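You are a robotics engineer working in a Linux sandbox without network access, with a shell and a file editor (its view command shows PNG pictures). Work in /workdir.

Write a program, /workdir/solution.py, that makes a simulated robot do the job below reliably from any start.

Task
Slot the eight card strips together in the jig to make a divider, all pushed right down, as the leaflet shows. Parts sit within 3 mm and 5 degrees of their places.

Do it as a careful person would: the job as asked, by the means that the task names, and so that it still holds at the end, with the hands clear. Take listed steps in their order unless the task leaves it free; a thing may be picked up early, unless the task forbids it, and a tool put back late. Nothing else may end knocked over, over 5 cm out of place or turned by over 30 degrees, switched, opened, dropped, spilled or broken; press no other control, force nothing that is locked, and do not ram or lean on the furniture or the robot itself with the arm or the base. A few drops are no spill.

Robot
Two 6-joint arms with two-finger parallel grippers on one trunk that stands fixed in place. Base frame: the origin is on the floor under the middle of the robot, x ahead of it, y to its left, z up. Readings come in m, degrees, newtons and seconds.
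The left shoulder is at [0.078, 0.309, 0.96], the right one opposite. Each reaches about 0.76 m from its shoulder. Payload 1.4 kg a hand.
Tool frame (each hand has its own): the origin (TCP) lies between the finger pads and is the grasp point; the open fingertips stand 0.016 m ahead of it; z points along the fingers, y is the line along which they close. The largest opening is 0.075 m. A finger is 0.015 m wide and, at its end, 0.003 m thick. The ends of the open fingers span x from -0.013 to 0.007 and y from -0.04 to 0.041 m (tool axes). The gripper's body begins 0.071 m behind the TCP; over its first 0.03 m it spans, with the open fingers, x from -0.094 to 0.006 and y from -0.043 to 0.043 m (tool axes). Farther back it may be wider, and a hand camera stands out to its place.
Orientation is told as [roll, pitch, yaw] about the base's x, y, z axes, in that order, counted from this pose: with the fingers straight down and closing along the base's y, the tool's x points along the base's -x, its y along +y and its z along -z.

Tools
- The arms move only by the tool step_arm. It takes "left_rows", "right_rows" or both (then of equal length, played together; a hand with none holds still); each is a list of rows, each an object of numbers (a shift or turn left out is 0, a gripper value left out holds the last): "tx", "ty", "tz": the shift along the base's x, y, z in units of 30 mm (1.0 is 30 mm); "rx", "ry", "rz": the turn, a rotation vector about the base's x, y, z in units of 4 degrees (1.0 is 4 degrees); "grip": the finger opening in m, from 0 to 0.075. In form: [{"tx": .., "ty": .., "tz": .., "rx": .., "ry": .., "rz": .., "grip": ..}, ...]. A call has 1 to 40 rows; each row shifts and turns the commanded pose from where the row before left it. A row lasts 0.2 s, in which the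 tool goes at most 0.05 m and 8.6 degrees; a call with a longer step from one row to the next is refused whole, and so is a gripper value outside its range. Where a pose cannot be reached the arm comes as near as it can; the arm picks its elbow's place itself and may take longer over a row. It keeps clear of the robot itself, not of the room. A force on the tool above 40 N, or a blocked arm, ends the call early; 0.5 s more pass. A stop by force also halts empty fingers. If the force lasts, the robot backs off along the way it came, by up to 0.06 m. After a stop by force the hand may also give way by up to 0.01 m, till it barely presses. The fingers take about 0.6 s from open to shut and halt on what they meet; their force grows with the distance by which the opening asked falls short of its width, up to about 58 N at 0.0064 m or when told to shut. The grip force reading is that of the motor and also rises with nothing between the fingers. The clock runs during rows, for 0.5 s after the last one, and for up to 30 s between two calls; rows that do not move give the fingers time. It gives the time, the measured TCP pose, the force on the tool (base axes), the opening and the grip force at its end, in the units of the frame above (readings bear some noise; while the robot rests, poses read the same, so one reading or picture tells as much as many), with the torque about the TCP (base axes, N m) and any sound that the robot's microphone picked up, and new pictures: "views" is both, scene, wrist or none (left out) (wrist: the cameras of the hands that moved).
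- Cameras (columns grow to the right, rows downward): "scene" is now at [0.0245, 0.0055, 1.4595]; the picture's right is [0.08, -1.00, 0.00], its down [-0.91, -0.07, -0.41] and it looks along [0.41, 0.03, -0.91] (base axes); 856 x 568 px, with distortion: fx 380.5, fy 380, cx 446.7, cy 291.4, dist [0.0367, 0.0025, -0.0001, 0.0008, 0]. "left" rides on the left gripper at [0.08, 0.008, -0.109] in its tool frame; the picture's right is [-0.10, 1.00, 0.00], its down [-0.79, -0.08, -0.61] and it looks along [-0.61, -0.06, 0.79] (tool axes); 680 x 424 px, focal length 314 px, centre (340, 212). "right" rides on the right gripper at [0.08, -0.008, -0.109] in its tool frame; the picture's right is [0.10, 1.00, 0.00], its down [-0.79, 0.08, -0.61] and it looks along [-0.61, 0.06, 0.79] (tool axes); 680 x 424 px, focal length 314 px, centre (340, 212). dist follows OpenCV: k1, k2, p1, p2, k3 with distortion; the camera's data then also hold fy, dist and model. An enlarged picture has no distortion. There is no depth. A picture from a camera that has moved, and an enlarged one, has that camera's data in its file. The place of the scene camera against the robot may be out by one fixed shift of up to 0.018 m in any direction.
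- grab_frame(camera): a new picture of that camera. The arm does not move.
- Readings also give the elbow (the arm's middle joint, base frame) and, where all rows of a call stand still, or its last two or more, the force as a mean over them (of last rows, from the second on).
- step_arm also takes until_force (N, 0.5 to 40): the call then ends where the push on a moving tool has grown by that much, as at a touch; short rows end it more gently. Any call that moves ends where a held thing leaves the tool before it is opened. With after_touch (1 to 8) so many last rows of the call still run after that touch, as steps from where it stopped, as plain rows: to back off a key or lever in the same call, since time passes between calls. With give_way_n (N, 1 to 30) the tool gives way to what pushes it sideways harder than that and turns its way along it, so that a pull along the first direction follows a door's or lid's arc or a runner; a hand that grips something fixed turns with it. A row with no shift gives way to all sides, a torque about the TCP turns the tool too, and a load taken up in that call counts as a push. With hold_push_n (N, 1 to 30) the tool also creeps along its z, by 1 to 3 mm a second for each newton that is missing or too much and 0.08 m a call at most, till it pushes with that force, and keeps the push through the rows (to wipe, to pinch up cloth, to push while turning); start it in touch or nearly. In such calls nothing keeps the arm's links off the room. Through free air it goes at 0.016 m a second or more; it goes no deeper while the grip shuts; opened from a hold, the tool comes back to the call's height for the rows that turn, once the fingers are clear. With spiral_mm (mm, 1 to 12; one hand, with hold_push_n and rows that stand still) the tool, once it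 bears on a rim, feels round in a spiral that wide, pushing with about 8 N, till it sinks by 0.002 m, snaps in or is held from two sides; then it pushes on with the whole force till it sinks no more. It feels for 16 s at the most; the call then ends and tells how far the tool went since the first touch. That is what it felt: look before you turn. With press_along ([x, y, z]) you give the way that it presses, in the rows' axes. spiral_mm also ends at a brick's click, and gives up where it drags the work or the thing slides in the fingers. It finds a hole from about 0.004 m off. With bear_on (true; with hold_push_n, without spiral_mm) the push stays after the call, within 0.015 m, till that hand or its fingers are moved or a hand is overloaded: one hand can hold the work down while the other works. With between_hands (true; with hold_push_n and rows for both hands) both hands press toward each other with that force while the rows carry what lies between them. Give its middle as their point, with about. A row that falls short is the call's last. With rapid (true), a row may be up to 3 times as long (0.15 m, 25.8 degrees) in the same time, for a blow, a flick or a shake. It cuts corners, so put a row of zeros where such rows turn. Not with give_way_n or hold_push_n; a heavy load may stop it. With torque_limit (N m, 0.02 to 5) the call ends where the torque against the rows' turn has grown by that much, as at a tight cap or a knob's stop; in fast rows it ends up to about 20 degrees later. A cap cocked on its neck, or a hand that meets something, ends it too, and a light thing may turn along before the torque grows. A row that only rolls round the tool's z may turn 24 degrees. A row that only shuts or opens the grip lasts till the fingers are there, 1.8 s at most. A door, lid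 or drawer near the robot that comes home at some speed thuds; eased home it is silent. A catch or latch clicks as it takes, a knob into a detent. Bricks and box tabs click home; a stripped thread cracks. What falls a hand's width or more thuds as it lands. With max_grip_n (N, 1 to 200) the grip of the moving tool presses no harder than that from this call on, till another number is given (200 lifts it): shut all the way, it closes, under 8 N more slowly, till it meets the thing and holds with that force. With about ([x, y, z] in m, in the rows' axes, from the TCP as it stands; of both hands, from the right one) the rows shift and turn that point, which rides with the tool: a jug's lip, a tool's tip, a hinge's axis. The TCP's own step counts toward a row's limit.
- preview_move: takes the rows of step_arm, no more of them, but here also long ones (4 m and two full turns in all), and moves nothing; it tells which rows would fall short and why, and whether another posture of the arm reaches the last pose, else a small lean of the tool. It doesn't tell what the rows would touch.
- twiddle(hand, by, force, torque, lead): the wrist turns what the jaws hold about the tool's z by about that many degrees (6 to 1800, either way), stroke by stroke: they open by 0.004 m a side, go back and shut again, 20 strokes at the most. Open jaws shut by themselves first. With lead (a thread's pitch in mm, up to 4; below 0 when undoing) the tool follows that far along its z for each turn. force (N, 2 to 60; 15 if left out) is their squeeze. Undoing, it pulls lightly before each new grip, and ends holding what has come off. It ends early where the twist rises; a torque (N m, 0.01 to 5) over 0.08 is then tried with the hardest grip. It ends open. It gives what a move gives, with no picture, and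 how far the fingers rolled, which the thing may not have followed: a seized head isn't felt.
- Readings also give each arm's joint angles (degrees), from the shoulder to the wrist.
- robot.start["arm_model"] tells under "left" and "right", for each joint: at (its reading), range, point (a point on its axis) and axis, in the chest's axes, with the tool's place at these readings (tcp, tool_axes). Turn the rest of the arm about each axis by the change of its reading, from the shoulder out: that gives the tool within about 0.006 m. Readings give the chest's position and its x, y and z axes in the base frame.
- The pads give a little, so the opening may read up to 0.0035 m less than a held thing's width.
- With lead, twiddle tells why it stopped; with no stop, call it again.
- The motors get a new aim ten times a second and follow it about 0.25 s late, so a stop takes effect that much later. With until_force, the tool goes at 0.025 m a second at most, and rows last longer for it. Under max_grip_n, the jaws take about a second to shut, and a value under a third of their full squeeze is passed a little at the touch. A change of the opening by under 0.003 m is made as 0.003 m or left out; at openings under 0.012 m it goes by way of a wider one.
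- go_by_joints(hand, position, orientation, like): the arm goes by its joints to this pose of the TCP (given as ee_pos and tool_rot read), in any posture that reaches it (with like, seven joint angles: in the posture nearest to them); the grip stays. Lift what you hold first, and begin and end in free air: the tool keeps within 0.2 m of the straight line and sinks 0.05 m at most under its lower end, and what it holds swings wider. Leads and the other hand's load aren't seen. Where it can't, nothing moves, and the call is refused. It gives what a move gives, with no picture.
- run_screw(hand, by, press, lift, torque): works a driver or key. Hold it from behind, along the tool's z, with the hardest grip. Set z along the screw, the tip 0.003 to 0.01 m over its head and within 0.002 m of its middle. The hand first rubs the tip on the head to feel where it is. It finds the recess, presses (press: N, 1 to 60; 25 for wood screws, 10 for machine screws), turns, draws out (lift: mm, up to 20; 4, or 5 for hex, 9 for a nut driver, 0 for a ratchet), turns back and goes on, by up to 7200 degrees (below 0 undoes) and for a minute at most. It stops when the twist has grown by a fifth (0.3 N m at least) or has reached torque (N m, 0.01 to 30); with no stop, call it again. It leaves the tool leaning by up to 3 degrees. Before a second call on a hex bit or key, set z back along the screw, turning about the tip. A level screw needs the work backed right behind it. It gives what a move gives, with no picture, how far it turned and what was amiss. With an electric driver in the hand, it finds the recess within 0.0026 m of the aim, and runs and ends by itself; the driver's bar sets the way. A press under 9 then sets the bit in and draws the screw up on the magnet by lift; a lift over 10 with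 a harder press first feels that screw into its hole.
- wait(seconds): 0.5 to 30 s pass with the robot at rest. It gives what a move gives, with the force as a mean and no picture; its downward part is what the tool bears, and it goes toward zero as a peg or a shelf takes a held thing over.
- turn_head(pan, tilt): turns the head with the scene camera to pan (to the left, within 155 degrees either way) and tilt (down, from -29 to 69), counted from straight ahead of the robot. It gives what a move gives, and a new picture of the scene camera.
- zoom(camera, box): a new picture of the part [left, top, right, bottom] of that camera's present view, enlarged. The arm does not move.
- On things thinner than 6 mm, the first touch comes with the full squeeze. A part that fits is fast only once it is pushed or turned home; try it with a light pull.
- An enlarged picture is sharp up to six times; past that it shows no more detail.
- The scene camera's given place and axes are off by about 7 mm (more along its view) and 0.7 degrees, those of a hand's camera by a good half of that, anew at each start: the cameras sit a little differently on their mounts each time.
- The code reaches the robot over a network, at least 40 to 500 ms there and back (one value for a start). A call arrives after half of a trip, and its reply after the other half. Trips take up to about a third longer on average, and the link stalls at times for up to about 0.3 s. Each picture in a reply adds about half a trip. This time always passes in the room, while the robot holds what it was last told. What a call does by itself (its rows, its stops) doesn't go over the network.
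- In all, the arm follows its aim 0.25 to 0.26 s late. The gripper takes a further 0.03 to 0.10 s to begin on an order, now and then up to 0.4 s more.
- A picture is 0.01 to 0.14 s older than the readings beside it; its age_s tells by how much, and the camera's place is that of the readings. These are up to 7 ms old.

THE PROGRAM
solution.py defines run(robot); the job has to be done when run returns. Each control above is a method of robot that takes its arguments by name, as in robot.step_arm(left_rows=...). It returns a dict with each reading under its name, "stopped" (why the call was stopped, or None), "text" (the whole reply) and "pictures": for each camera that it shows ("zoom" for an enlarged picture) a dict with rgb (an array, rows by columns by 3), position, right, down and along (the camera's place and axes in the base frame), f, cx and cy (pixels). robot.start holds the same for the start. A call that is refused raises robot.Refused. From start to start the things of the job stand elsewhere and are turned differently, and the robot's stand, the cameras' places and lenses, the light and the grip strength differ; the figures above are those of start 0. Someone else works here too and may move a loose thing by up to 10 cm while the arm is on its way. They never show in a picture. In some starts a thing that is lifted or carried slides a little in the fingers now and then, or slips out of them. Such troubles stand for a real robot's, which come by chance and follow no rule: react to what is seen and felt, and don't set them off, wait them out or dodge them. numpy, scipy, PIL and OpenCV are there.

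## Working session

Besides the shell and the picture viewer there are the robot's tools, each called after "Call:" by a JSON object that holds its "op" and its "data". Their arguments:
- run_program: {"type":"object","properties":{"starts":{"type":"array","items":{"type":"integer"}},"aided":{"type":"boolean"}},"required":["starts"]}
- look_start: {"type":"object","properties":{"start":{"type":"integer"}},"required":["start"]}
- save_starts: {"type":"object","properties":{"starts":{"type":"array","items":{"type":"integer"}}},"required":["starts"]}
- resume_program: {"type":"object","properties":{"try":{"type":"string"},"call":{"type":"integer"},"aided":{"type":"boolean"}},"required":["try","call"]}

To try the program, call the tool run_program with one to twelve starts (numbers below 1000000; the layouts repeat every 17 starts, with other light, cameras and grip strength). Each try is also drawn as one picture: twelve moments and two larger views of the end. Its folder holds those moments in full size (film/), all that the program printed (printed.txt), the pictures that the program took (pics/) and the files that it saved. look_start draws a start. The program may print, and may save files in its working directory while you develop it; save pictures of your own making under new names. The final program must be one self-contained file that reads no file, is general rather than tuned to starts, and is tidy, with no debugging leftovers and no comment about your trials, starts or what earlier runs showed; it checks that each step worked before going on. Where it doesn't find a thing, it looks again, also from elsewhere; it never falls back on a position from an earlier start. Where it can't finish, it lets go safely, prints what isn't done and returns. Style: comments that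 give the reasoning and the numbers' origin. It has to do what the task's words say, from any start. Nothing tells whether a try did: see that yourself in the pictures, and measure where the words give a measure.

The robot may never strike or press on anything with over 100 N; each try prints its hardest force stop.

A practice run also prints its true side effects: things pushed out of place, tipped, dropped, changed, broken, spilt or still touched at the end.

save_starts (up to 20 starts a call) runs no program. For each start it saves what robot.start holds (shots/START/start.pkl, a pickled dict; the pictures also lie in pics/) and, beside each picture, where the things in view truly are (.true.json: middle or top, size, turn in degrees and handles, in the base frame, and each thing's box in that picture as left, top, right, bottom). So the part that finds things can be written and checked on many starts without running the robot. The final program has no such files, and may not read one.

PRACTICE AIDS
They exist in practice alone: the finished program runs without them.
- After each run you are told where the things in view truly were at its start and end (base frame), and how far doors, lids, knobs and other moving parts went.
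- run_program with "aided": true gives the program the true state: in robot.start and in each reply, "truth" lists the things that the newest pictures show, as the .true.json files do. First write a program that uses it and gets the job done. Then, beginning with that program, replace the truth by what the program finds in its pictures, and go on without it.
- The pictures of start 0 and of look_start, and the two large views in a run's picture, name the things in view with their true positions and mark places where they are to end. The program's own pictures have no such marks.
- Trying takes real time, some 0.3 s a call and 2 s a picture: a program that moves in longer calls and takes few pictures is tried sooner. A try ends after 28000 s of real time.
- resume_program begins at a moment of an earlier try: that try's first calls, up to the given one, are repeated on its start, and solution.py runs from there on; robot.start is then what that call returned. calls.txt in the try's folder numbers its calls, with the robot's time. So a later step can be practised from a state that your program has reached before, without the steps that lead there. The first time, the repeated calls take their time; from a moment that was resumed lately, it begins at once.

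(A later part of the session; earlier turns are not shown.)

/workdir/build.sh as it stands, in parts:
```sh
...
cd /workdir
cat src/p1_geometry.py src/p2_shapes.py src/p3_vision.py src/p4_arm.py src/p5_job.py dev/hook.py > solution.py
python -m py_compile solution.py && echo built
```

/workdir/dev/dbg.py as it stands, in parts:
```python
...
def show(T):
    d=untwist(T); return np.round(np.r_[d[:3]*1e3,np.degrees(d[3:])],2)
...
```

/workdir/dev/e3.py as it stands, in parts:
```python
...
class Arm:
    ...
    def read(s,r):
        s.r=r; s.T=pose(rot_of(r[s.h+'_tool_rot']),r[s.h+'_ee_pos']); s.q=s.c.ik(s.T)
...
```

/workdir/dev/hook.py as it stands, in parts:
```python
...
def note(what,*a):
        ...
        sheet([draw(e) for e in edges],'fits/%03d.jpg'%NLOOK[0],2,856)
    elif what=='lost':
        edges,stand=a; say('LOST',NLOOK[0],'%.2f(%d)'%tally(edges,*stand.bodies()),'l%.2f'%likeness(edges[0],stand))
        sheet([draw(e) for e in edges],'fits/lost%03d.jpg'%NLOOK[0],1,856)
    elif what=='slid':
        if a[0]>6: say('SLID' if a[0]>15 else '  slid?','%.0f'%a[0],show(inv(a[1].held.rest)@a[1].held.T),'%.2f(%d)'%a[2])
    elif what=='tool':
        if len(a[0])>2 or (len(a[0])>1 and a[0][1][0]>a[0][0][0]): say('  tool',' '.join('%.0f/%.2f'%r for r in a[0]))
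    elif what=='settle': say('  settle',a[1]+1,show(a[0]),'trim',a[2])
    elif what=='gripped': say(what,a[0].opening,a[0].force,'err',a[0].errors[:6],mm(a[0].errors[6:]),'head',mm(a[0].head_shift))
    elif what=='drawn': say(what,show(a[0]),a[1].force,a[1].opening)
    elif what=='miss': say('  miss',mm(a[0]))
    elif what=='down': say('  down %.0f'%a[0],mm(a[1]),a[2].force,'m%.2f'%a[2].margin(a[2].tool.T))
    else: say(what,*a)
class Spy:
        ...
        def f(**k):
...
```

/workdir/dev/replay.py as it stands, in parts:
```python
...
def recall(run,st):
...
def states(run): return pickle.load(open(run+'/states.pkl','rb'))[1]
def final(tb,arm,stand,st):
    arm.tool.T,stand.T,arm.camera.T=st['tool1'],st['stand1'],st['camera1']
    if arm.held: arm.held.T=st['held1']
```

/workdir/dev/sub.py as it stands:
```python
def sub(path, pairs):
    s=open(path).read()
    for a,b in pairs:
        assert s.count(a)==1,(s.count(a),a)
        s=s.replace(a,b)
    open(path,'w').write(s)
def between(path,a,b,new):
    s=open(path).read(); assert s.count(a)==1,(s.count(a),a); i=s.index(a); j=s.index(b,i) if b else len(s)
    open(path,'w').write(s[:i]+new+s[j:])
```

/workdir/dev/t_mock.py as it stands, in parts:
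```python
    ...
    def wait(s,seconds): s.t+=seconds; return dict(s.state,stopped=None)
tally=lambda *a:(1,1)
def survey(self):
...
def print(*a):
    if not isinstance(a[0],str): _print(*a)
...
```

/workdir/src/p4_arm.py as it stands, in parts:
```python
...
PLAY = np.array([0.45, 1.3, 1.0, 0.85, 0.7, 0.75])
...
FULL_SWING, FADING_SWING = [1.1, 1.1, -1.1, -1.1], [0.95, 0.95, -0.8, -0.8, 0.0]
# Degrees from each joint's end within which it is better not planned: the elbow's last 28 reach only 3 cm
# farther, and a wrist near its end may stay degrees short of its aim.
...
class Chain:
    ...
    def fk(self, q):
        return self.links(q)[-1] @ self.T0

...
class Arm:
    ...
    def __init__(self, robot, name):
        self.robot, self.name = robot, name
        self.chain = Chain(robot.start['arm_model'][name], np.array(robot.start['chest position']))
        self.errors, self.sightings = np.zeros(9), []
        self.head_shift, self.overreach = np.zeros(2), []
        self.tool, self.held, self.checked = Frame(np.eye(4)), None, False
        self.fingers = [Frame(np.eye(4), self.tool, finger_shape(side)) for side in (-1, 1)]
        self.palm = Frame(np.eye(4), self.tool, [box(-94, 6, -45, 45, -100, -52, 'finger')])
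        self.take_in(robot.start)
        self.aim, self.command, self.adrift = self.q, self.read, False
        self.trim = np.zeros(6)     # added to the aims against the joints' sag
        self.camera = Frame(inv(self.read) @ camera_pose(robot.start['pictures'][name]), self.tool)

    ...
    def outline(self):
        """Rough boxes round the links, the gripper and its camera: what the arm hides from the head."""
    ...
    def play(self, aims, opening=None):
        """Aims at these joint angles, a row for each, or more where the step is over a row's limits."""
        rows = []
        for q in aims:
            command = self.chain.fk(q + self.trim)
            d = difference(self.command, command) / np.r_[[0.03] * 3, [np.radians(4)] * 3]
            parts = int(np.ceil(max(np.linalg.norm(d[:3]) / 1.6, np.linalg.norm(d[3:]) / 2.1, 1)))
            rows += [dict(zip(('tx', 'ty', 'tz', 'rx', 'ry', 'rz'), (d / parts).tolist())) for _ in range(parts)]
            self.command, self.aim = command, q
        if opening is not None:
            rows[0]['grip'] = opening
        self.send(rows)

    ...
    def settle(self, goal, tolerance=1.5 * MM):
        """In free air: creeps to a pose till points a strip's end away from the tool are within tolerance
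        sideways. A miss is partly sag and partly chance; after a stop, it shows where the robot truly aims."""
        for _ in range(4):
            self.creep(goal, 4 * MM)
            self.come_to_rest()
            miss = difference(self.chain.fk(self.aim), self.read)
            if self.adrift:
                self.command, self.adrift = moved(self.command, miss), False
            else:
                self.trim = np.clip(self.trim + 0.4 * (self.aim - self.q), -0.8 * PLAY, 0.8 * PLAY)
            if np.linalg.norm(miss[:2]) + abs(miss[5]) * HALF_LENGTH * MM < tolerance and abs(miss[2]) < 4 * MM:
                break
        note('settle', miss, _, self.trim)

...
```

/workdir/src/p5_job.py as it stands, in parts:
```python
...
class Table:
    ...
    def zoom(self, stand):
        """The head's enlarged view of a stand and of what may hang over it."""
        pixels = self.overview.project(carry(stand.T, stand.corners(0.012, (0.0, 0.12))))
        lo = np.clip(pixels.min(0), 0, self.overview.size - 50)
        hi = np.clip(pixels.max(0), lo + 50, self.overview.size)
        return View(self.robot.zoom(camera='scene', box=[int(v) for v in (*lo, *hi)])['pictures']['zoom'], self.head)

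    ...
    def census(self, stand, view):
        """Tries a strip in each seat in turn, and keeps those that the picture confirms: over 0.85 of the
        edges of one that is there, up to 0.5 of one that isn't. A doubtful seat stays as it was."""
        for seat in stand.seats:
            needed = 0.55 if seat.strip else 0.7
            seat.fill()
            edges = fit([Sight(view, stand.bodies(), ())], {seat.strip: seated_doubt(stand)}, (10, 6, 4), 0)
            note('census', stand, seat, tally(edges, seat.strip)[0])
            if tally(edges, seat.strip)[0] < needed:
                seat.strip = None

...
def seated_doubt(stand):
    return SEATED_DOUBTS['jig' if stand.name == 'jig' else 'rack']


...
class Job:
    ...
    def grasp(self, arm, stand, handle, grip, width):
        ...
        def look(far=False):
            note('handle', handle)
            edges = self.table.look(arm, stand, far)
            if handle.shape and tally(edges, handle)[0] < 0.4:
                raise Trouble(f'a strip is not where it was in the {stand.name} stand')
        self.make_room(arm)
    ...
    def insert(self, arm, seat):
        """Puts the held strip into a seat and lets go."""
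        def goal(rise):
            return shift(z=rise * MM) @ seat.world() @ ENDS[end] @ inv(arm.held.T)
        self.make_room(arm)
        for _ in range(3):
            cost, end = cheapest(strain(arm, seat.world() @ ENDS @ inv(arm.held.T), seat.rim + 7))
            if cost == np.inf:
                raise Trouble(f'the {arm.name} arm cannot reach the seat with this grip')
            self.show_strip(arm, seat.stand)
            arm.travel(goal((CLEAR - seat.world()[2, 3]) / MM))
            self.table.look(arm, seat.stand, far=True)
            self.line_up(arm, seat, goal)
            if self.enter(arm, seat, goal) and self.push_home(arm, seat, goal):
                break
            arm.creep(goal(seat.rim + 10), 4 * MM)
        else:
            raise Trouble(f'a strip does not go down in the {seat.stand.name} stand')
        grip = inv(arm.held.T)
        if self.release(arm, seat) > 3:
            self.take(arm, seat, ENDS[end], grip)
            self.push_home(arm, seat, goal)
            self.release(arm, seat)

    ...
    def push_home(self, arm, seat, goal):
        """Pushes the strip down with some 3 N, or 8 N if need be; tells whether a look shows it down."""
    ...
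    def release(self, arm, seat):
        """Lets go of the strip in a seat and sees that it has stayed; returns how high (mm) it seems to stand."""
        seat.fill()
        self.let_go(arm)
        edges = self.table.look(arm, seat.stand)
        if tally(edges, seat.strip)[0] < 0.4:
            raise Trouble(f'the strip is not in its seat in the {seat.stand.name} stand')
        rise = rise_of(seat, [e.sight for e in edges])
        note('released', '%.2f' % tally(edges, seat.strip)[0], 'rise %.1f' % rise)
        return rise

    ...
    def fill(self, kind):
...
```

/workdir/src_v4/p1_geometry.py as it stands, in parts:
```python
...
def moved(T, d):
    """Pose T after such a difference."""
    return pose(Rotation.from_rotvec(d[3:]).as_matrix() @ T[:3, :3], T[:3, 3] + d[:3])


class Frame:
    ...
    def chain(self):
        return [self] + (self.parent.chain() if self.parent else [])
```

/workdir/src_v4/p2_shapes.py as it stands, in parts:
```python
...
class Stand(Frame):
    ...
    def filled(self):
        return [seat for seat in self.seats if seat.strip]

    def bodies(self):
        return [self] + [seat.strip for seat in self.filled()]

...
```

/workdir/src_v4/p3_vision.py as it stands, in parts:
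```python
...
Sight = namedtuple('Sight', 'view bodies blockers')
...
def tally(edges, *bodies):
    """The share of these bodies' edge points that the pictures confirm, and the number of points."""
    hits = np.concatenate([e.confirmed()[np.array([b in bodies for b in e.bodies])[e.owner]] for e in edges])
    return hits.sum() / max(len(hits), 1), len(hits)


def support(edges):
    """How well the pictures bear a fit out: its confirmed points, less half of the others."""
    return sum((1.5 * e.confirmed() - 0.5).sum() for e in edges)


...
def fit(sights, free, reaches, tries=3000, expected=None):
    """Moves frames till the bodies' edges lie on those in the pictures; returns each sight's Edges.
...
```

```bash
cd /workdir && cat > /tmp/e.py <<'E'
exec(open('dev/sub.py').read())
sub('src/p4_arm.py',[
("        self.trim = np.zeros(6)     # added to the aims against the joints' sag\n","        self.trim = np.zeros(6)     # the shift and turn that are added to the aims, against the arm's sag\n"),
("            command = self.chain.fk(q + self.trim)\n","            command = moved(self.chain.fk(q), self.trim)\n"),
("                self.trim = np.clip(self.trim + 0.4 * (self.aim - self.q), -0.8 * PLAY, 0.8 * PLAY)\n","                self.trim = np.clip(self.trim - 0.4 * miss, -MOST_TRIM, MOST_TRIM)\n"),
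("# Degrees from each joint's end","MOST_TRIM = np.r_[0.01, 0.01, 0.015, [np.radians(2)] * 3]       # as far as the stretched arm sags\n# Degrees from each joint's end"),
])
sub('dev/hook.py',[("'trim',a[2])","'trim',show(a[2]))")])
E
python /tmp/e.py; cat > dev/t_cen.py <<'E'
exec(open('/workdir/dev/replay.py').read())
P=[];N=[]
for run in sorted(glob.glob('runs/01[69]_*'))[int(sys.argv[1])::2]:
    S=states(run)
    for i,st in enumerate(S):
        if st['stand']!='jig' or st['held'] or 'tool1' not in st or not S[i-1]['held']: continue
        tb,arm,stand,_,far=recall(run,st); final(tb,arm,stand,st); v=tb.zoom(stand); bl=arm.outline()+[arm.palm]+arm.fingers
        n=len(stand.filled())
        if n not in (1,2,3,4,6): continue
        for j,seat in enumerate(stand.seats):
            was=seat.strip
            if not was and j>3 and n<4 and j!=4: continue
            seat.fill()
            e=fit([Sight(v,stand.bodies(),bl)],{seat.strip:seated_doubt(stand)},(10,6,4),0); s,c=tally(e,seat.strip)
            (P if was else N).append((s,c,run[-2:],st['n'],j)); seat.strip=was
pickle.dump((P,N),open('/tmp/cen%s.pkl'%sys.argv[1],'wb'))
E
export OMP_NUM_THREADS=1; python dev/t_cen.py 0 & python dev/t_cen.py 1; wait; python - <<'E'
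import pickle,numpy as np
P,N=[sum((pickle.load(open('/tmp/cen%d.pkl'%k,'rb'))[i] for k in (0,1)),[]) for i in (0,1)]
print(len(P),len(N))
print('present lowest',' '.join('%.2f(%d)%s:%d:%d'%p for p in sorted(P)[:22]))
print('absent highest',' '.join('%.2f(%d)%s:%d:%d'%p for p in sorted(N)[::-1][:22]))
E
```

```text
324 311
present lowest 0.00(0)35:37:0 0.00(0)35:37:1 0.00(0)37:35:0 0.00(0)41:40:0 0.00(0)43:44:0 0.00(0)44:39:0 0.00(0)47:32:0 0.00(0)50:36:0 0.00(0)50:44:0 0.00(0)50:44:1 0.00(0)52:35:0 0.00(0)52:35:1 0.00(0)55:37:0 0.00(0)55:37:1 0.00(0)58:35:0 0.00(0)60:39:0 0.00(0)61:39:0 0.00(0)67:29:0 0.00(0)67:36:0 0.00(0)67:36:1 0.31(48)51:14:0 0.60(5)60:39:1
absent highest 0.60(10)51:14:3 0.57(44)43:44:7 0.52(50)37:35:7 0.51(41)60:39:7 0.50(4)44:39:4 0.49(39)52:35:7 0.45(33)47:32:7 0.41(122)37:20:4 0.38(68)37:27:4 0.38(153)37:12:4 0.36(53)35:37:7 0.36(87)66:35:7 0.34(117)45:48:7 0.33(124)42:43:7 0.33(83)37:50:4 0.32(84)63:26:4 0.32(103)67:22:4 0.32(50)43:59:4 0.32(44)41:40:7 0.32(101)55:21:4 0.32(114)51:36:7 0.31(121)63:34:4
```

```bash
cd /workdir && cat > /tmp/e.py <<'E'
exec(open('dev/sub.py').read())
sub('src/p3_vision.py',[('''def support(edges):''','''def missing(edges, strip):
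    """Whether the pictures speak against a strip. One that is seen edge on before wood shows too little for that."""
    share, count = tally(edges, strip)
    return (0.55 - share) * count > 15


def support(edges):''')])
sub('src/p5_job.py',[('''            needed = 0.55 if seat.strip else 0.7
''','''            expected = bool(seat.strip)
'''),
("            if tally(edges, seat.strip)[0] < needed:\n","            if missing(edges, seat.strip) if expected else tally(edges, seat.strip)[0] < 0.7:\n"),
("            if handle.shape and tally(edges, handle)[0] < 0.4:\n","            if missing(edges, handle):\n"),
("        if tally(edges, seat.strip)[0] < 0.4:\n","        if missing(edges, seat.strip):\n"),
('''            self.push_home(arm, seat, goal)
            self.release(arm, seat)
''','''            self.push_home(arm, seat, goal)
            if self.release(arm, seat) > 4:
                print(f'A strip in the {seat.stand.name} stand still seems to stand high after a second push.')
''')])
sub('dev/t_mock.py',[("tally=lambda *a:(1,1)","tally=lambda *a:(1,1)")])
E
python /tmp/e.py; export OMP_NUM_THREADS=1; python dev/t_mock.py 0.003 0 3 | sed 's/.*minmargin//; s/cpu.*//' | tr -d '\n'; ./build.sh
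```

```text
 10.5  7.1  3.1  7.9  12.1  6.6  14.8  8.7  15.2  10.5  15.2  15.2  4.2  15.2  15.2  11.5  10.6 built
```

Call:
{"op": "run_program", "data": {"starts": [82,99,80,70,71,73,74,81,72,76,75,77]}}

```text
start 82: the program ran to its end; ended at 756 s after 437 calls; force stops 0; side effects: none; picture: runs/021_start82/film.png
truly, at the start (base frame, m): 
truly, at the end (base frame, m): divider jig middle [0.518, -0.087, 0.763], turned -167.0 degrees; divider strip middle [0.538, -0.167, 0.786], turned 13.0 degrees; divider strip middle [0.525, -0.114, 0.786], turned 13.0 degrees; divider strip middle [0.512, -0.06, 0.786], turned 13.0 degrees; divider strip middle [0.499, -0.007, 0.786], turned 13.0 degrees; divider strip middle [0.598, -0.068, 0.786], turned 104.0 degrees; divider strip middle [0.545, -0.08, 0.786], turned 104.0 degrees; divider strip middle [0.491, -0.093, 0.786], turned 104.0 degrees; divider strip middle [0.438, -0.106, 0.786], turned 104.0 degrees; grey strip rack middle [0.579, -0.37, 0.754], turned -91.0 degrees; blue strip rack middle [0.515, 0.212, 0.754], turned -91.0 degrees
The divider is together: all eight strips are seen in their seats.
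real 1383 s, cpu 71, calls 437, robot time 753

start 99: the program ran to its end; ended at 721 s after 404 calls; force stops 0; side effects: none; picture: runs/021_start99/film.png
truly, at the start (base frame, m): 
truly, at the end (base frame, m): divider jig middle [0.52, -0.093, 0.763], turned -178.0 degrees; divider strip middle [0.524, -0.176, 0.786], turned 2.0 degrees; divider strip middle [0.522, -0.121, 0.786], turned 2.0 degrees; divider strip middle [0.519, -0.066, 0.786], turned 2.0 degrees; divider strip middle [0.516, -0.011, 0.786], turned 2.0 degrees; divider strip middle [0.602, -0.09, 0.786], turned 93.0 degrees; divider strip middle [0.547, -0.092, 0.786], turned 93.0 degrees; divider strip middle [0.493, -0.094, 0.786], turned 93.0 degrees; divider strip middle [0.438, -0.097, 0.786], turned 93.0 degrees; grey strip rack middle [0.579, -0.37, 0.754], turned -91.0 degrees; blue strip rack middle [0.515, 0.212, 0.754], turned -91.0 degrees
The divider is together: all eight strips are seen in their seats.
real 1304 s, cpu 70, calls 404, robot time 718

start 80: the program ran to its end; ended at 939 s after 451 calls; force stops 0; side effects: none; picture: runs/021_start80/film.png
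truly, at the start (base frame, m): divider jig middle [0.521, -0.052, 0.763], turned 150.0 degrees; divider strip middle [0.546, 0.276, 0.777], turned 0.0 degrees; divider strip middle [0.546, 0.232, 0.777], turned 0.0 degrees; divider strip middle [0.546, 0.188, 0.777], turned 0.0 degrees; divider strip middle [0.546, 0.144, 0.777], turned 0.0 degrees; divider strip middle [0.547, -0.307, 0.777], turned -2.0 degrees; divider strip middle [0.545, -0.351, 0.777], turned -2.0 degrees; divider strip middle [0.543, -0.395, 0.777], turned -2.0 degrees; divider strip middle [0.541, -0.439, 0.777], turned -2.0 degrees; blue strip rack middle [0.546, 0.21, 0.754], turned -90.0 degrees; grey strip rack middle [0.544, -0.373, 0.754], turned -92.0 degrees
truly, at the end (base frame, m): divider jig middle [0.49, -0.059, 0.763], turned 139.0 degrees; divider strip middle [0.545, 0.002, 0.786], turned -41.0 degrees; divider strip middle [0.508, -0.039, 0.786], turned -41.0 degrees; divider strip middle [0.472, -0.081, 0.786], turned -41.0 degrees; divider strip middle [0.436, -0.122, 0.786], turned -41.0 degrees; divider strip middle [0.512, -0.078, 0.786], turned 49.0 degrees; divider strip middle [0.553, -0.114, 0.786], turned 49.0 degrees; divider strip middle [0.47, -0.042, 0.786], turned 49.0 degrees; divider strip middle [0.428, -0.006, 0.786], turned 49.0 degrees; grey strip rack middle [0.544, -0.373, 0.754], turned -92.0 degrees; blue strip rack middle [0.546, 0.21, 0.754], turned -90.0 degrees
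The divider is together: all eight strips are seen in their seats.
real 1463 s, cpu 70, calls 451, robot time 934

start 70: the program ran to its end; ended at 667 s after 404 calls; force stops 0; side effects: none; picture: runs/021_start70/film.png
truly, at the start (base frame, m): divider jig middle [0.393, -0.027, 0.763], turned 91.0 degrees; divider strip middle [0.359, 0.28, 0.777], turned 5.0 degrees; divider strip middle [0.363, 0.236, 0.777], turned 5.0 degrees; divider strip middle [0.366, 0.192, 0.777], turned 5.0 degrees; divider strip middle [0.37, 0.148, 0.777], turned 5.0 degrees; divider strip middle [0.398, -0.284, 0.777], turned -26.0 degrees; divider strip middle [0.378, -0.323, 0.777], turned -26.0 degrees; divider strip middle [0.359, -0.363, 0.777], turned -26.0 degrees; divider strip middle [0.34, -0.402, 0.777], turned -26.0 degrees; grey strip rack middle [0.369, -0.343, 0.754], turned -116.0 degrees; blue strip rack middle [0.365, 0.214, 0.754], turned -85.0 degrees; divider leaflet middle [0.654, 0.021, 0.873], turned -89.0 degrees
truly, at the end (base frame, m): divider jig middle [0.393, -0.027, 0.763], turned 91.0 degrees; divider strip middle [0.475, -0.026, 0.786], turned -89.0 degrees; divider strip middle [0.42, -0.027, 0.786], turned -89.0 degrees; divider strip middle [0.365, -0.028, 0.786], turned -89.0 degrees; divider strip middle [0.31, -0.029, 0.786], turned -89.0 degrees; divider strip middle [0.394, -0.11, 0.786], turned 1.0 degrees; divider strip middle [0.393, -0.055, 0.786], turned 1.0 degrees; divider strip middle [0.392, 0.0, 0.786], turned 1.0 degrees; divider strip middle [0.392, 0.055, 0.786], turned 1.0 degrees; grey strip rack middle [0.369, -0.342, 0.754], turned -116.0 degrees; blue strip rack middle [0.365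, 0.214, 0.754], turned -85.0 degrees
The divider is together: all eight strips are seen in their seats.
real 1225 s, cpu 73, calls 404, robot time 664

start 71: the program ran to its end; ended at 784 s after 458 calls; force stops 0; side effects: none; picture: runs/021_start71/film.png
truly, at the start (base frame, m): 
truly, at the end (base frame, m): divider jig middle [0.45, -0.005, 0.763], turned -83.0 degrees; divider strip middle [0.422, -0.009, 0.786], turned -83.0 degrees; divider strip middle [0.531, 0.005, 0.786], turned -83.0 degrees; divider strip middle [0.477, -0.002, 0.786], turned -83.0 degrees; divider strip middle [0.368, -0.016, 0.786], turned -83.0 degrees; divider strip middle [0.459, -0.087, 0.786], turned 7.0 degrees; divider strip middle [0.453, -0.032, 0.786], turned 7.0 degrees; divider strip middle [0.44, 0.077, 0.786], turned 7.0 degrees; divider strip middle [0.446, 0.022, 0.786], turned 7.0 degrees; grey strip rack middle [0.481, -0.252, 0.754], turned -86.0 degrees; blue strip rack middle [0.523, 0.281, 0.754], turned -90.0 degrees
A strip in the jig stand still seems to stand high after a second push.
The divider is together: all eight strips are seen in their seats.
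real 1325 s, cpu 75, calls 458, robot time 780

start 73: the program ran to its end; ended at 657 s after 403 calls; force stops 0; side effects: none; picture: runs/021_start73/film.png
truly, at the start (base frame, m): divider jig middle [0.369, -0.027, 0.763], turned -88.0 degrees; divider strip middle [0.494, 0.318, 0.777], turned -11.0 degrees; divider strip middle [0.486, 0.275, 0.777], turned -11.0 degrees; divider strip middle [0.477, 0.232, 0.777], turned -11.0 degrees; divider strip middle [0.469, 0.189, 0.777], turned -11.0 degrees; divider strip middle [0.487, -0.257, 0.777], turned 9.0 degrees; divider strip middle [0.494, -0.301, 0.777], turned 9.0 degrees; divider strip middle [0.501, -0.344, 0.777], turned 9.0 degrees; divider strip middle [0.508, -0.388, 0.777], turned 9.0 degrees; blue strip rack middle [0.482, 0.253, 0.754], turned -101.0 degrees; grey strip rack middle [0.497, -0.322, 0.754], turned -81.0 degrees
truly, at the end (base frame, m): divider jig middle [0.369, -0.027, 0.763], turned -87.0 degrees; divider strip middle [0.287, -0.031, 0.786], turned -87.0 degrees; divider strip middle [0.342, -0.029, 0.786], turned -87.0 degrees; divider strip middle [0.451, -0.024, 0.786], turned -87.0 degrees; divider strip middle [0.397, -0.026, 0.786], turned -87.0 degrees; divider strip middle [0.365, 0.055, 0.786], turned 3.0 degrees; divider strip middle [0.368, 0.0, 0.786], turned 3.0 degrees; divider strip middle [0.37, -0.055, 0.786], turned 2.0 degrees; divider strip middle [0.373, -0.11, 0.786], turned 3.0 degrees; grey strip rack middle [0.497, -0.322, 0.754], turned -81.0 degrees; blue strip rack middle [0.482, 0.253, 0.754], turned -101.0 degrees
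The divider is together: all eight strips are seen in their seats.
real 1206 s, cpu 71, calls 403, robot time 654

start 74: the program ran to its end; ended at 618 s after 366 calls; force stops 0; side effects: none; picture: runs/021_start74/film.png
truly, at the start (base frame, m): divider jig middle [0.4, -0.067, 0.763], turned -20.0 degrees; divider strip middle [0.384, 0.278, 0.777], turned -3.0 degrees; divider strip middle [0.381, 0.234, 0.777], turned -3.0 degrees; divider strip middle [0.379, 0.19, 0.777], turned -3.0 degrees; divider strip middle [0.377, 0.146, 0.777], turned -3.0 degrees; divider strip middle [0.417, -0.273, 0.777], turned -8.0 degrees; divider strip middle [0.411, -0.316, 0.777], turned -8.0 degrees; divider strip middle [0.405, -0.36, 0.777], turned -8.0 degrees; divider strip middle [0.399, -0.403, 0.777], turned -8.0 degrees; blue strip rack middle [0.38, 0.212, 0.754], turned -93.0 degrees; grey strip rack middle [0.408, -0.338, 0.754], turned -98.0 degrees
truly, at the end (base frame, m): divider jig middle [0.4, -0.067, 0.763], turned -20.0 degrees; divider strip middle [0.372, -0.145, 0.786], turned -20.0 degrees; divider strip middle [0.391, -0.093, 0.786], turned -20.0 degrees; divider strip middle [0.41, -0.042, 0.786], turned -20.0 degrees; divider strip middle [0.429, 0.01, 0.786], turned -20.0 degrees; divider strip middle [0.324, -0.039, 0.786], turned 70.0 degrees; divider strip middle [0.426, -0.077, 0.786], turned 70.0 degrees; divider strip middle [0.478, -0.096, 0.786], turned 70.0 degrees; divider strip middle [0.375, -0.058, 0.786], turned 70.0 degrees; grey strip rack middle [0.408, -0.338, 0.754], turned -98.0 degrees; blue strip rack middle [0.38, 0.211, 0.754], turned -93.0 degrees
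The divider is together: all eight strips are seen in their seats.
real 1116 s, cpu 64, calls 366, robot time 615

start 81: the program ran to its end; ended at 596 s after 334 calls; force stops 0; side effects: none; picture: runs/021_start81/film.png
truly, at the start (base frame, m): 
truly, at the end (base frame, m): divider jig middle [0.364, 0.033, 0.763], turned -54.0 degrees; divider strip middle [0.297, -0.016, 0.786], turned -54.0 degrees; divider strip middle [0.386, 0.049, 0.786], turned -54.0 degrees; divider strip middle [0.431, 0.081, 0.786], turned -54.0 degrees; divider strip middle [0.342, 0.016, 0.786], turned -54.0 degrees; divider strip middle [0.316, 0.1, 0.786], turned 36.0 degrees; divider strip middle [0.348, 0.055, 0.786], turned 36.0 degrees; divider strip middle [0.38, 0.01, 0.786], turned 36.0 degrees; divider strip middle [0.412, -0.035, 0.786], turned 36.0 degrees; blue strip rack middle [0.388, 0.309, 0.754], turned -87.0 degrees; grey strip rack middle [0.406, -0.293, 0.754], turned -77.0 degrees
The divider is together: all eight strips are seen in their seats.
real 1074 s, cpu 62, calls 334, robot time 593

start 72: the program ran to its end; ended at 785 s after 394 calls; force stops 0; side effects: none; picture: runs/021_start72/film.png
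truly, at the start (base frame, m): divider jig middle [0.498, 0.002, 0.763], turned 75.0 degrees; divider strip middle [0.453, 0.356, 0.777], turned 31.0 degrees; divider strip middle [0.476, 0.318, 0.777], turned 31.0 degrees; divider strip middle [0.499, 0.28, 0.777], turned 31.0 degrees; divider strip middle [0.521, 0.243, 0.777], turned 31.0 degrees; divider strip middle [0.463, -0.198, 0.777], turned -1.0 degrees; divider strip middle [0.463, -0.242, 0.777], turned -1.0 degrees; divider strip middle [0.462, -0.286, 0.777], turned -1.0 degrees; divider strip middle [0.462, -0.33, 0.777], turned -1.0 degrees; grey strip rack middle [0.462, -0.264, 0.754], turned -91.0 degrees; blue strip rack middle [0.487, 0.299, 0.754], turned -59.0 degrees
truly, at the end (base frame, m): divider jig middle [0.47, 0.015, 0.763], turned 79.0 degrees; divider strip middle [0.551, -0.002, 0.786], turned -101.0 degrees; divider strip middle [0.497, 0.009, 0.786], turned -101.0 degrees; divider strip middle [0.443, 0.02, 0.786], turned -101.0 degrees; divider strip middle [0.389, 0.031, 0.786], turned -101.0 degrees; divider strip middle [0.454, -0.066, 0.786], turned -12.0 degrees; divider strip middle [0.465, -0.012, 0.786], turned -12.0 degrees; divider strip middle [0.486, 0.095, 0.786], turned -12.0 degrees; divider strip middle [0.475, 0.042, 0.786], turned -12.0 degrees; grey strip rack middle [0.462, -0.264, 0.754], turned -91.0 degrees; blue strip rack middle [0.487, 0.299, 0.754], turned -59.0 degrees
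The divider is together: all eight strips are seen in their seats.
real 1381 s, cpu 70, calls 394, robot time 780

start 76: the program ran to its end; ended at 735 s after 402 calls; force stops 0; side effects: none; picture: runs/021_start76/film.png
truly, at the start (base frame, m): divider jig middle [0.475, 0.025, 0.763], turned 38.0 degrees; divider strip middle [0.567, 0.376, 0.777], turned -4.0 degrees; divider strip middle [0.564, 0.332, 0.777], turned -4.0 degrees; divider strip middle [0.56, 0.288, 0.777], turned -4.0 degrees; divider strip middle [0.557, 0.244, 0.777], turned -4.0 degrees; divider strip middle [0.495, -0.225, 0.777], turned 21.0 degrees; divider strip middle [0.511, -0.266, 0.777], turned 21.0 degrees; divider strip middle [0.527, -0.307, 0.777], turned 21.0 degrees; divider strip middle [0.543, -0.348, 0.777], turned 21.0 degrees; blue strip rack middle [0.562, 0.31, 0.754], turned -94.0 degrees; grey strip rack middle [0.519, -0.287, 0.754], turned -69.0 degrees; large taped parcel middle [0.3, -0.88, 0.829], turned -2.0 degrees
truly, at the end (base frame, m): divider jig middle [0.457, 0.0, 0.763], turned 35.0 degrees; divider strip middle [0.409, 0.068, 0.786], turned 35.0 degrees; divider strip middle [0.441, 0.023, 0.786], turned 35.0 degrees; divider strip middle [0.504, -0.067, 0.786], turned 35.0 degrees; divider strip middle [0.473, -0.022, 0.786], turned 35.0 degrees; divider strip middle [0.524, 0.047, 0.786], turned 125.0 degrees; divider strip middle [0.479, 0.016, 0.786], turned 125.0 degrees; divider strip middle [0.434, -0.015, 0.786], turned 125.0 degrees; divider strip middle [0.389, -0.046, 0.786], turned 125.0 degrees; grey strip rack middle [0.519, -0.287, 0.754], turned -69.0 degrees; blue strip rack middle [0.562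, 0.31, 0.754], turned -94.0 degrees
The divider is together: all eight strips are seen in their seats.
real 1340 s, cpu 71, calls 402, robot time 732

start 75: the program ran to its end; ended at 705 s after 424 calls; force stops 0; side effects: none; picture: runs/021_start75/film.png
truly, at the start (base frame, m): divider jig middle [0.509, 0.102, 0.763], turned 78.0 degrees; divider strip middle [0.52, 0.421, 0.777], turned 2.0 degrees; divider strip middle [0.522, 0.377, 0.777], turned 2.0 degrees; divider strip middle [0.524, 0.333, 0.777], turned 2.0 degrees; divider strip middle [0.526, 0.289, 0.777], turned 2.0 degrees; divider strip middle [0.552, -0.112, 0.777], turned 14.0 degrees; divider strip middle [0.562, -0.154, 0.777], turned 14.0 degrees; divider strip middle [0.573, -0.197, 0.777], turned 14.0 degrees; divider strip middle [0.583, -0.24, 0.777], turned 14.0 degrees; blue strip rack middle [0.523, 0.355, 0.754], turned -88.0 degrees; large taped parcel middle [0.35, -0.83, 0.829], turned -2.0 degrees; grey strip rack middle [0.567, -0.176, 0.754], turned -76.0 degrees
truly, at the end (base frame, m): divider jig middle [0.495, 0.088, 0.763], turned 91.0 degrees; divider strip middle [0.412, 0.087, 0.786], turned -89.0 degrees; divider strip middle [0.523, 0.088, 0.786], turned -89.0 degrees; divider strip middle [0.578, 0.088, 0.786], turned -89.0 degrees; divider strip middle [0.467, 0.088, 0.786], turned -89.0 degrees; divider strip middle [0.496, 0.005, 0.786], turned 0.0 degrees; divider strip middle [0.496, 0.06, 0.786], turned 0.0 degrees; divider strip middle [0.494, 0.17, 0.786], turned 0.0 degrees; divider strip middle [0.495, 0.115, 0.786], turned 0.0 degrees; blue strip rack middle [0.523, 0.355, 0.754], turned -88.0 degrees
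The divider is together: all eight strips are seen in their seats.
real 1304 s, cpu 70, calls 424, robot time 702

start 77: the program ran to its end; ended at 847 s after 404 calls; force stops 0; side effects: none; picture: runs/021_start77/film.png
truly, at the start (base frame, m): divider jig middle [0.499, 0.008, 0.763], turned -96.0 degrees; divider strip middle [0.386, 0.358, 0.777], turned 8.0 degrees; divider strip middle [0.392, 0.314, 0.777], turned 8.0 degrees; divider strip middle [0.398, 0.271, 0.777], turned 8.0 degrees; divider strip middle [0.404, 0.227, 0.777], turned 8.0 degrees; divider strip middle [0.476, -0.174, 0.777], turned -4.0 degrees; divider strip middle [0.474, -0.218, 0.777], turned -4.0 degrees; divider strip middle [0.471, -0.262, 0.777], turned -4.0 degrees; divider strip middle [0.468, -0.306, 0.777], turned -4.0 degrees; grey strip rack middle [0.472, -0.24, 0.754], turned -94.0 degrees; blue strip rack middle [0.395, 0.292, 0.754], turned -82.0 degrees; divider leaflet middle [0.739, -0.049, 0.873], turned -91.0 degrees
truly, at the end (base frame, m): divider jig middle [0.477, 0.017, 0.763], turned -75.0 degrees; divider strip middle [0.557, 0.037, 0.786], turned -75.0 degrees; divider strip middle [0.504, 0.023, 0.786], turned -75.0 degrees; divider strip middle [0.45, 0.009, 0.786], turned -75.0 degrees; divider strip middle [0.397, -0.006, 0.786], turned -75.0 degrees; divider strip middle [0.499, -0.064, 0.786], turned 15.0 degrees; divider strip middle [0.484, -0.01, 0.786], turned 15.0 degrees; divider strip middle [0.47, 0.043, 0.786], turned 15.0 degrees; divider strip middle [0.455, 0.096, 0.786], turned 15.0 degrees; blue strip rack middle [0.395, 0.292, 0.754], turned -82.0 degrees; grey strip rack middle [0.472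, -0.24, 0.754], turned -93.0 degrees
The divider is together: all eight strips are seen in their seats.
real 1345 s, cpu 66, calls 404, robot time 842
```

```bash
cd /workdir && ls && wc -l src/*.py && python dev/stats.py 021 | tail -60
```

```text
__pycache__
build.sh
dev
pics
runs
shots
solution.py
src
src_v1
src_v2
src_v3
src_v4
start0
view
  103 src/p1_geometry.py
  146 src/p2_shapes.py
  322 src/p3_vision.py
  274 src/p4_arm.py
  629 src/p5_job.py
 1474 total
70 unshown
71 hard-4; hard-4; [117 216] SLID 40 0.4 -0.0 -7.7 -0.1 -0.4 -0.1 0.73(236); [166 296] SLID 178 -0.2 -0.1 -8.7 -0.2 0.4 -0.1 0.74(202)
72 hard-25
73 unshown; hard-25; [282 467] SLID 18 0.3 -0.1 -7.6 -0.0 0.7 -0.1 0.95(173)
74 unshown
75 
76 [59 126] SLID 52 1.6 0.2 -8.6 0.2 -0.6 0.1 0.83(190); [187 342] SLID 150 -0.3 0.0 -11.4 0.0 0.6 0.1 0.69(188); unshown
77 
80 hard-4
81 
82 
99 [358 632] SLID 22 0.2 -0.0 -6.5 0.0 -0.1 -0.1 0.88(147)
hand 0.72/71/42 0.74/70/23 0.75/71/53 0.75/73/23 0.76/74/47 0.76/82/33 0.77/71/55
head 0.74/81/30 0.74/81/31 0.74/99/6 0.75/82/6 0.76/81/24 0.77/75/43 0.78/75/21
released 0.8/75 0.8/76 0.81/99 0.82/74 0.83/72 0.84/70 0.84/73
rise -5.1/71 -4.0/71 -4.0/71 -3.5/70 -3.3/71 -3.1/70 -2.6/74
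entry miss -2.4/77 -2.2/82 -2.0/73 -1.9/73 -1.8/73 -1.8/77 -1.7/73
pushed -6.9/72 -6.3/73 -6.2/73 -5.3/72 -4.3/70 -3.4/72 -3.2/80
find 0.73/81 0.75/81 0.79/82 0.85/82 0.85/99 0.87/76 0.88/80
census [152  14  17   5   3   1   0   1   6 185]
```

```bash
cd /workdir && cat src/p1_geometry.py src/p2_shapes.py
```

```text
"""Slots eight card strips together in a jig to make a divider.

The strips with their slots up go into the jig's rails first, then those with their slots down go
across them. The arms know their own pose only to a centimetre and some degrees, and a slot's mouth
forgives under 3 mm, so each grip and each entry is lined up by sight: solid models of the jig, the
racks, the strips and the fingers are fitted to the edges in the head's and the hand's pictures.

Poses are 4 x 4 matrices in metres in the base frame; angles are in degrees; shapes are given in mm.
"""
from collections import namedtuple
from contextlib import suppress
from itertools import product

import cv2
import numpy as np
from scipy.ndimage import gaussian_filter1d
from scipy.spatial.transform import Rotation

MM = 1e-3
X, Y, Z = np.eye(3)


class Trouble(Exception):
    """A step has not worked; the text says what was seen or felt."""


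# ---------------------------------------------------------------------------------------------------
# Poses
# ---------------------------------------------------------------------------------------------------

def unit(v):
    v = np.asarray(v, float)
    return v / np.linalg.norm(v, axis=-1, keepdims=True)


def wrap(degrees):
    return (degrees + 180.0) % 360.0 - 180.0


def pose(R=None, p=(0, 0, 0)):
    T = np.eye(4)
    if R is not None:
        T[:3, :3] = R
    T[:3, 3] = p
    return T


def turn(axis, degrees):
    return Rotation.from_rotvec(axis * np.radians(degrees)).as_matrix()


def shift(x=0.0, y=0.0, z=0.0):
    return pose(None, (x, y, z))


def level(x, y, z, yaw):
    return pose(turn(Z, yaw), (x, y, z))


def yaw_of(T):
    return np.degrees(np.arctan2(T[1, 0], T[0, 0]))


def inv(T):
    return pose(T[:3, :3].T, -T[:3, :3].T @ T[:3, 3])


def carry(T, points):
    return np.asarray(points) @ T[:3, :3].T + T[:3, 3]


def twist(d):
    """The pose of a shift d[:3] and a rotation vector d[3:] (radians)."""
    return pose(Rotation.from_rotvec(d[3:]).as_matrix(), d[:3])


def untwist(T):
    return np.r_[T[:3, 3], Rotation.from_matrix(T[:3, :3]).as_rotvec()]


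def difference(A, B):
    """The shift and the rotation vector (radians), in base axes, that take pose A to pose B."""
    return np.r_[B[:3, 3] - A[:3, 3], Rotation.from_matrix(B[:3, :3] @ A[:3, :3].T).as_rotvec()]


def moved(T, d):
    """Pose T after such a difference."""
    return pose(Rotation.from_rotvec(d[3:]).as_matrix() @ T[:3, :3], T[:3, 3] + d[:3])


class Frame:
    """A pose relative to a parent frame, with the convex pieces of the body that it carries."""

    def __init__(self, T, parent=None, shape=()):
        self.T, self.parent, self.shape = np.array(T, float), parent, shape

    def world(self):
        return self.T if self.parent is None else self.parent.world() @ self.T

    def chain(self):
        return [self] + (self.parent.chain() if self.parent else [])


# ---------------------------------------------------------------------------------------------------
# Shapes and colours, measured in the cameras' pictures
# ---------------------------------------------------------------------------------------------------

TABLE = 0.74                                # height of the table top
COLOURS = dict(table=(200, 196, 190), wood=(170, 126, 72), card=(160, 122, 72), green=(58, 104, 68),
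               blue=(48, 74, 116), grey=(92, 92, 96), finger=(62, 61, 60))
SLOTS = (-82.5, -27.5, 27.5, 82.5)          # along a strip, and along the jig's rails
RACK_SLOTS = (-66.0, -22.0, 22.0, 66.0)
HALF_LENGTH, HEIGHT, SLOT_DEPTH = 95.6, 55.5, 28.3      # of a strip
PLATE, TEETH_TOP, RAIL_TOP = 18.2, 40.2, 45.8           # the jig's floor, and its rails, over the table
RACK_FLOOR, RACK_TOP = 8.3, 28.3            # where strips stand in a rack, and the top of its combs
JIG_SIZE, RACK_SIZE = (113.8, 107.7), (110.0, 94.8)     # half sizes of the bases


class Piece:
    """A convex solid between two polygons with matching corners (mm)."""

    def __init__(self, first, second, material):
        n = len(first)
        self.vertices = V = np.vstack([first, second]) * MM
        ring = [(i, (i + 1) % n) for i in range(n)]
        self.edges = np.array(ring + [(a + n, b + n) for a, b in ring] + [(i, i + n) for i in range(n)])
        a, b, c = V[np.array([(a, b, a + n) for a, b in ring] + [(0, 1, 2), (n, n + 1, n + 2)]).T]
        normals = unit(np.cross(b - a, c - a))
        self.normals = normals * np.sign(((a - V.mean(0)) * normals).sum(1))[:, None]
        self.offsets = (self.normals * a).sum(1)
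        self.material = list(COLOURS).index(material)


def prism(outline, axis, lo, hi, material):
    return Piece(*(np.insert(np.array(outline, float), axis, h, 1) for h in (lo, hi)), material)


def box(x0, x1, y0, y1, z0, z1, material):
    return prism([(x0, y0), (x1, y0), (x1, y1), (x0, y1)], 2, z0, z1, material)


def comb(slots, gap, end, root, top, bevel, end_bevel=None):
    """Outlines of the teeth between slots of half width gap; a bevel is (width, height)."""
    outlines = []
    for a, b in zip([-end] + [s + gap for s in slots], [s - gap for s in slots] + [end]):
        (wa, ha), (wb, hb) = (end_bevel if end_bevel and abs(side) == end else bevel for side in (a, b))
        outlines.append([(a, root), (b, root), (b, top - hb), (b - wb, top), (a + wa, top), (a, top - ha)])
    return outlines


def jig_shape():
    """Origin on the table under the middle; x runs from rail to rail, as the lower strips do."""
    x, y = JIG_SIZE
    pieces = [box(-x, x, -y, y, 3.4, PLATE, 'wood')]    # its rounded lower edge shows that high
    for s in (-1, 1):
        wall = [(95.8 * s, PLATE), (110 * s, PLATE), (110 * s, RAIL_TOP), (99 * s, RAIL_TOP), (95.8 * s, TEETH_TOP)]
        pieces.append(prism(wall, 1, -103.7, 103.7, 'green'))
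        pieces += [prism(tooth, 0, 86.4 * s, 95.8 * s, 'green') for tooth in comb(SLOTS, 1.7, 103.7, PLATE, TEETH_TOP, (2.1, 4.4))]
    return pieces


def rack_shape(felt):
    """Origin on the table under the middle; x runs along the strips."""
    x, y = RACK_SIZE
    pieces = [box(-x, x, -y, y, 0, 7, 'wood'), box(3.9 - x, x - 3.9, 3.9 - y, y - 3.9, 6, 7.9, felt)]
    for middle in (-55, 55):
        pieces += [prism(tooth, 0, middle - 8.2, middle + 8.2, 'wood') for tooth in comb(RACK_SLOTS, 1.8, 88, 7, RACK_TOP, (1.9, 5.9))]
    return pieces


def strip_shape(slots_up):
    """Origin at the middle of the lower edge; x runs along the strip, y through it."""
    root, x = HEIGHT - SLOT_DEPTH, HALF_LENGTH
    outlines = [[(-x, root), (x, root), (x, 1), (x - 1, 0), (1 - x, 0), (-x, 1)]]
    outlines += comb(SLOTS, 1.3, x, root, HEIGHT, (2.55, 6.8), (1.2, 2.3))
    return [prism([(u, z if slots_up else HEIGHT - z) for u, z in o], 1, -1.11, 1.11, 'card') for o in outlines]


def finger_shape(side):
    """A finger in the tool's axes with its pad on y = 0, from cuts across it: (z, back x, outer y)."""
    cuts = [(12.4, -2.8, 2.1), (2, -15.2, 4.2), (-10, -25.1, 5.9), (-24, -36.2, 11.1), (-44, -44, 19.7), (-54, -52, 23.5)]
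    outlines = []
    for z, back, outer in cuts:
        inner = (0.11 - 0.0417 * z) * side      # the pads lean together towards the tips
        outlines.append([(back, inner, z), (7.9, inner, z), (7.9, outer * side, z), (back, outer * side, z)])
    return [Piece(a, b, 'finger') for a, b in zip(outlines, outlines[1:])]


LOWER, UPPER = 'lower', 'upper'
STRIP_SHAPES = {LOWER: strip_shape(True), UPPER: strip_shape(False)}


class Strip(Frame):
    """rest is the pose in its seat or in the fingers that it keeps close to."""

    def __init__(self, kind, T, parent):
        super().__init__(T, parent, STRIP_SHAPES[kind])
        self.kind, self.rest = kind, self.T


def ends(T):
    """The lower corners of a strip at pose T."""
    return carry(T, [(-HALF_LENGTH * MM, 0, 0), (HALF_LENGTH * MM, 0, 0)])


class Seat:
    """A place for a strip in a stand, and the strip that is in it.

    rim is the height (mm) over the seat at which a strip is clear of the stand; gates are those at which
    a strip that is off its line is caught.
    """

    def __init__(self, stand, kind, T, rim, *gates):
        self.stand, self.kind, self.T, self.rim, self.gates, self.strip = stand, kind, T, rim, gates, None

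    def world(self):
        return self.stand.T @ self.T

    def fill(self):
        self.strip = Strip(self.kind, self.T, self.stand)

    def miss(self, strip):
        """How far the lower corners of a strip are from their places: along, across and up."""
        corners = ends(inv(self.world()) @ strip.world())
        return corners[corners[:, 0].argsort()] - ends(np.eye(4))


class Stand(Frame):
    """The jig, or the rack with felt of that colour. The blue one holds the strips with their slots up."""

    def __init__(self, name, T):
        super().__init__(T, None, jig_shape() if name == 'jig' else rack_shape(name))
        self.name, self.size = name, np.array(JIG_SIZE if name == 'jig' else RACK_SIZE) * MM
        if name == 'jig':
            self.seats = [Seat(self, LOWER, level(0, s * MM, PLATE * MM, 0), RAIL_TOP - PLATE, TEETH_TOP - PLATE) for s in SLOTS]
            self.seats += [Seat(self, UPPER, level(s * MM, 0, PLATE * MM, 90), HEIGHT, HEIGHT, HEIGHT - SLOT_DEPTH) for s in SLOTS]
        else:
            kind, depth = LOWER if name == 'blue' else UPPER, RACK_TOP - RACK_FLOOR
            self.seats = [Seat(self, kind, shift(0, s * MM, RACK_FLOOR * MM), depth, depth) for s in RACK_SLOTS]

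    def filled(self):
        return [seat for seat in self.seats if seat.strip]

    def bodies(self):
        return [self] + [seat.strip for seat in self.filled()]

    def corners(self, margin=0.0, heights=(0.0,)):
        x, y = self.size + margin
        return np.array([(a * x, b * y, z) for z in heights for a, b in ((-1, -1), (1, -1), (1, 1), (-1, 1))])
```

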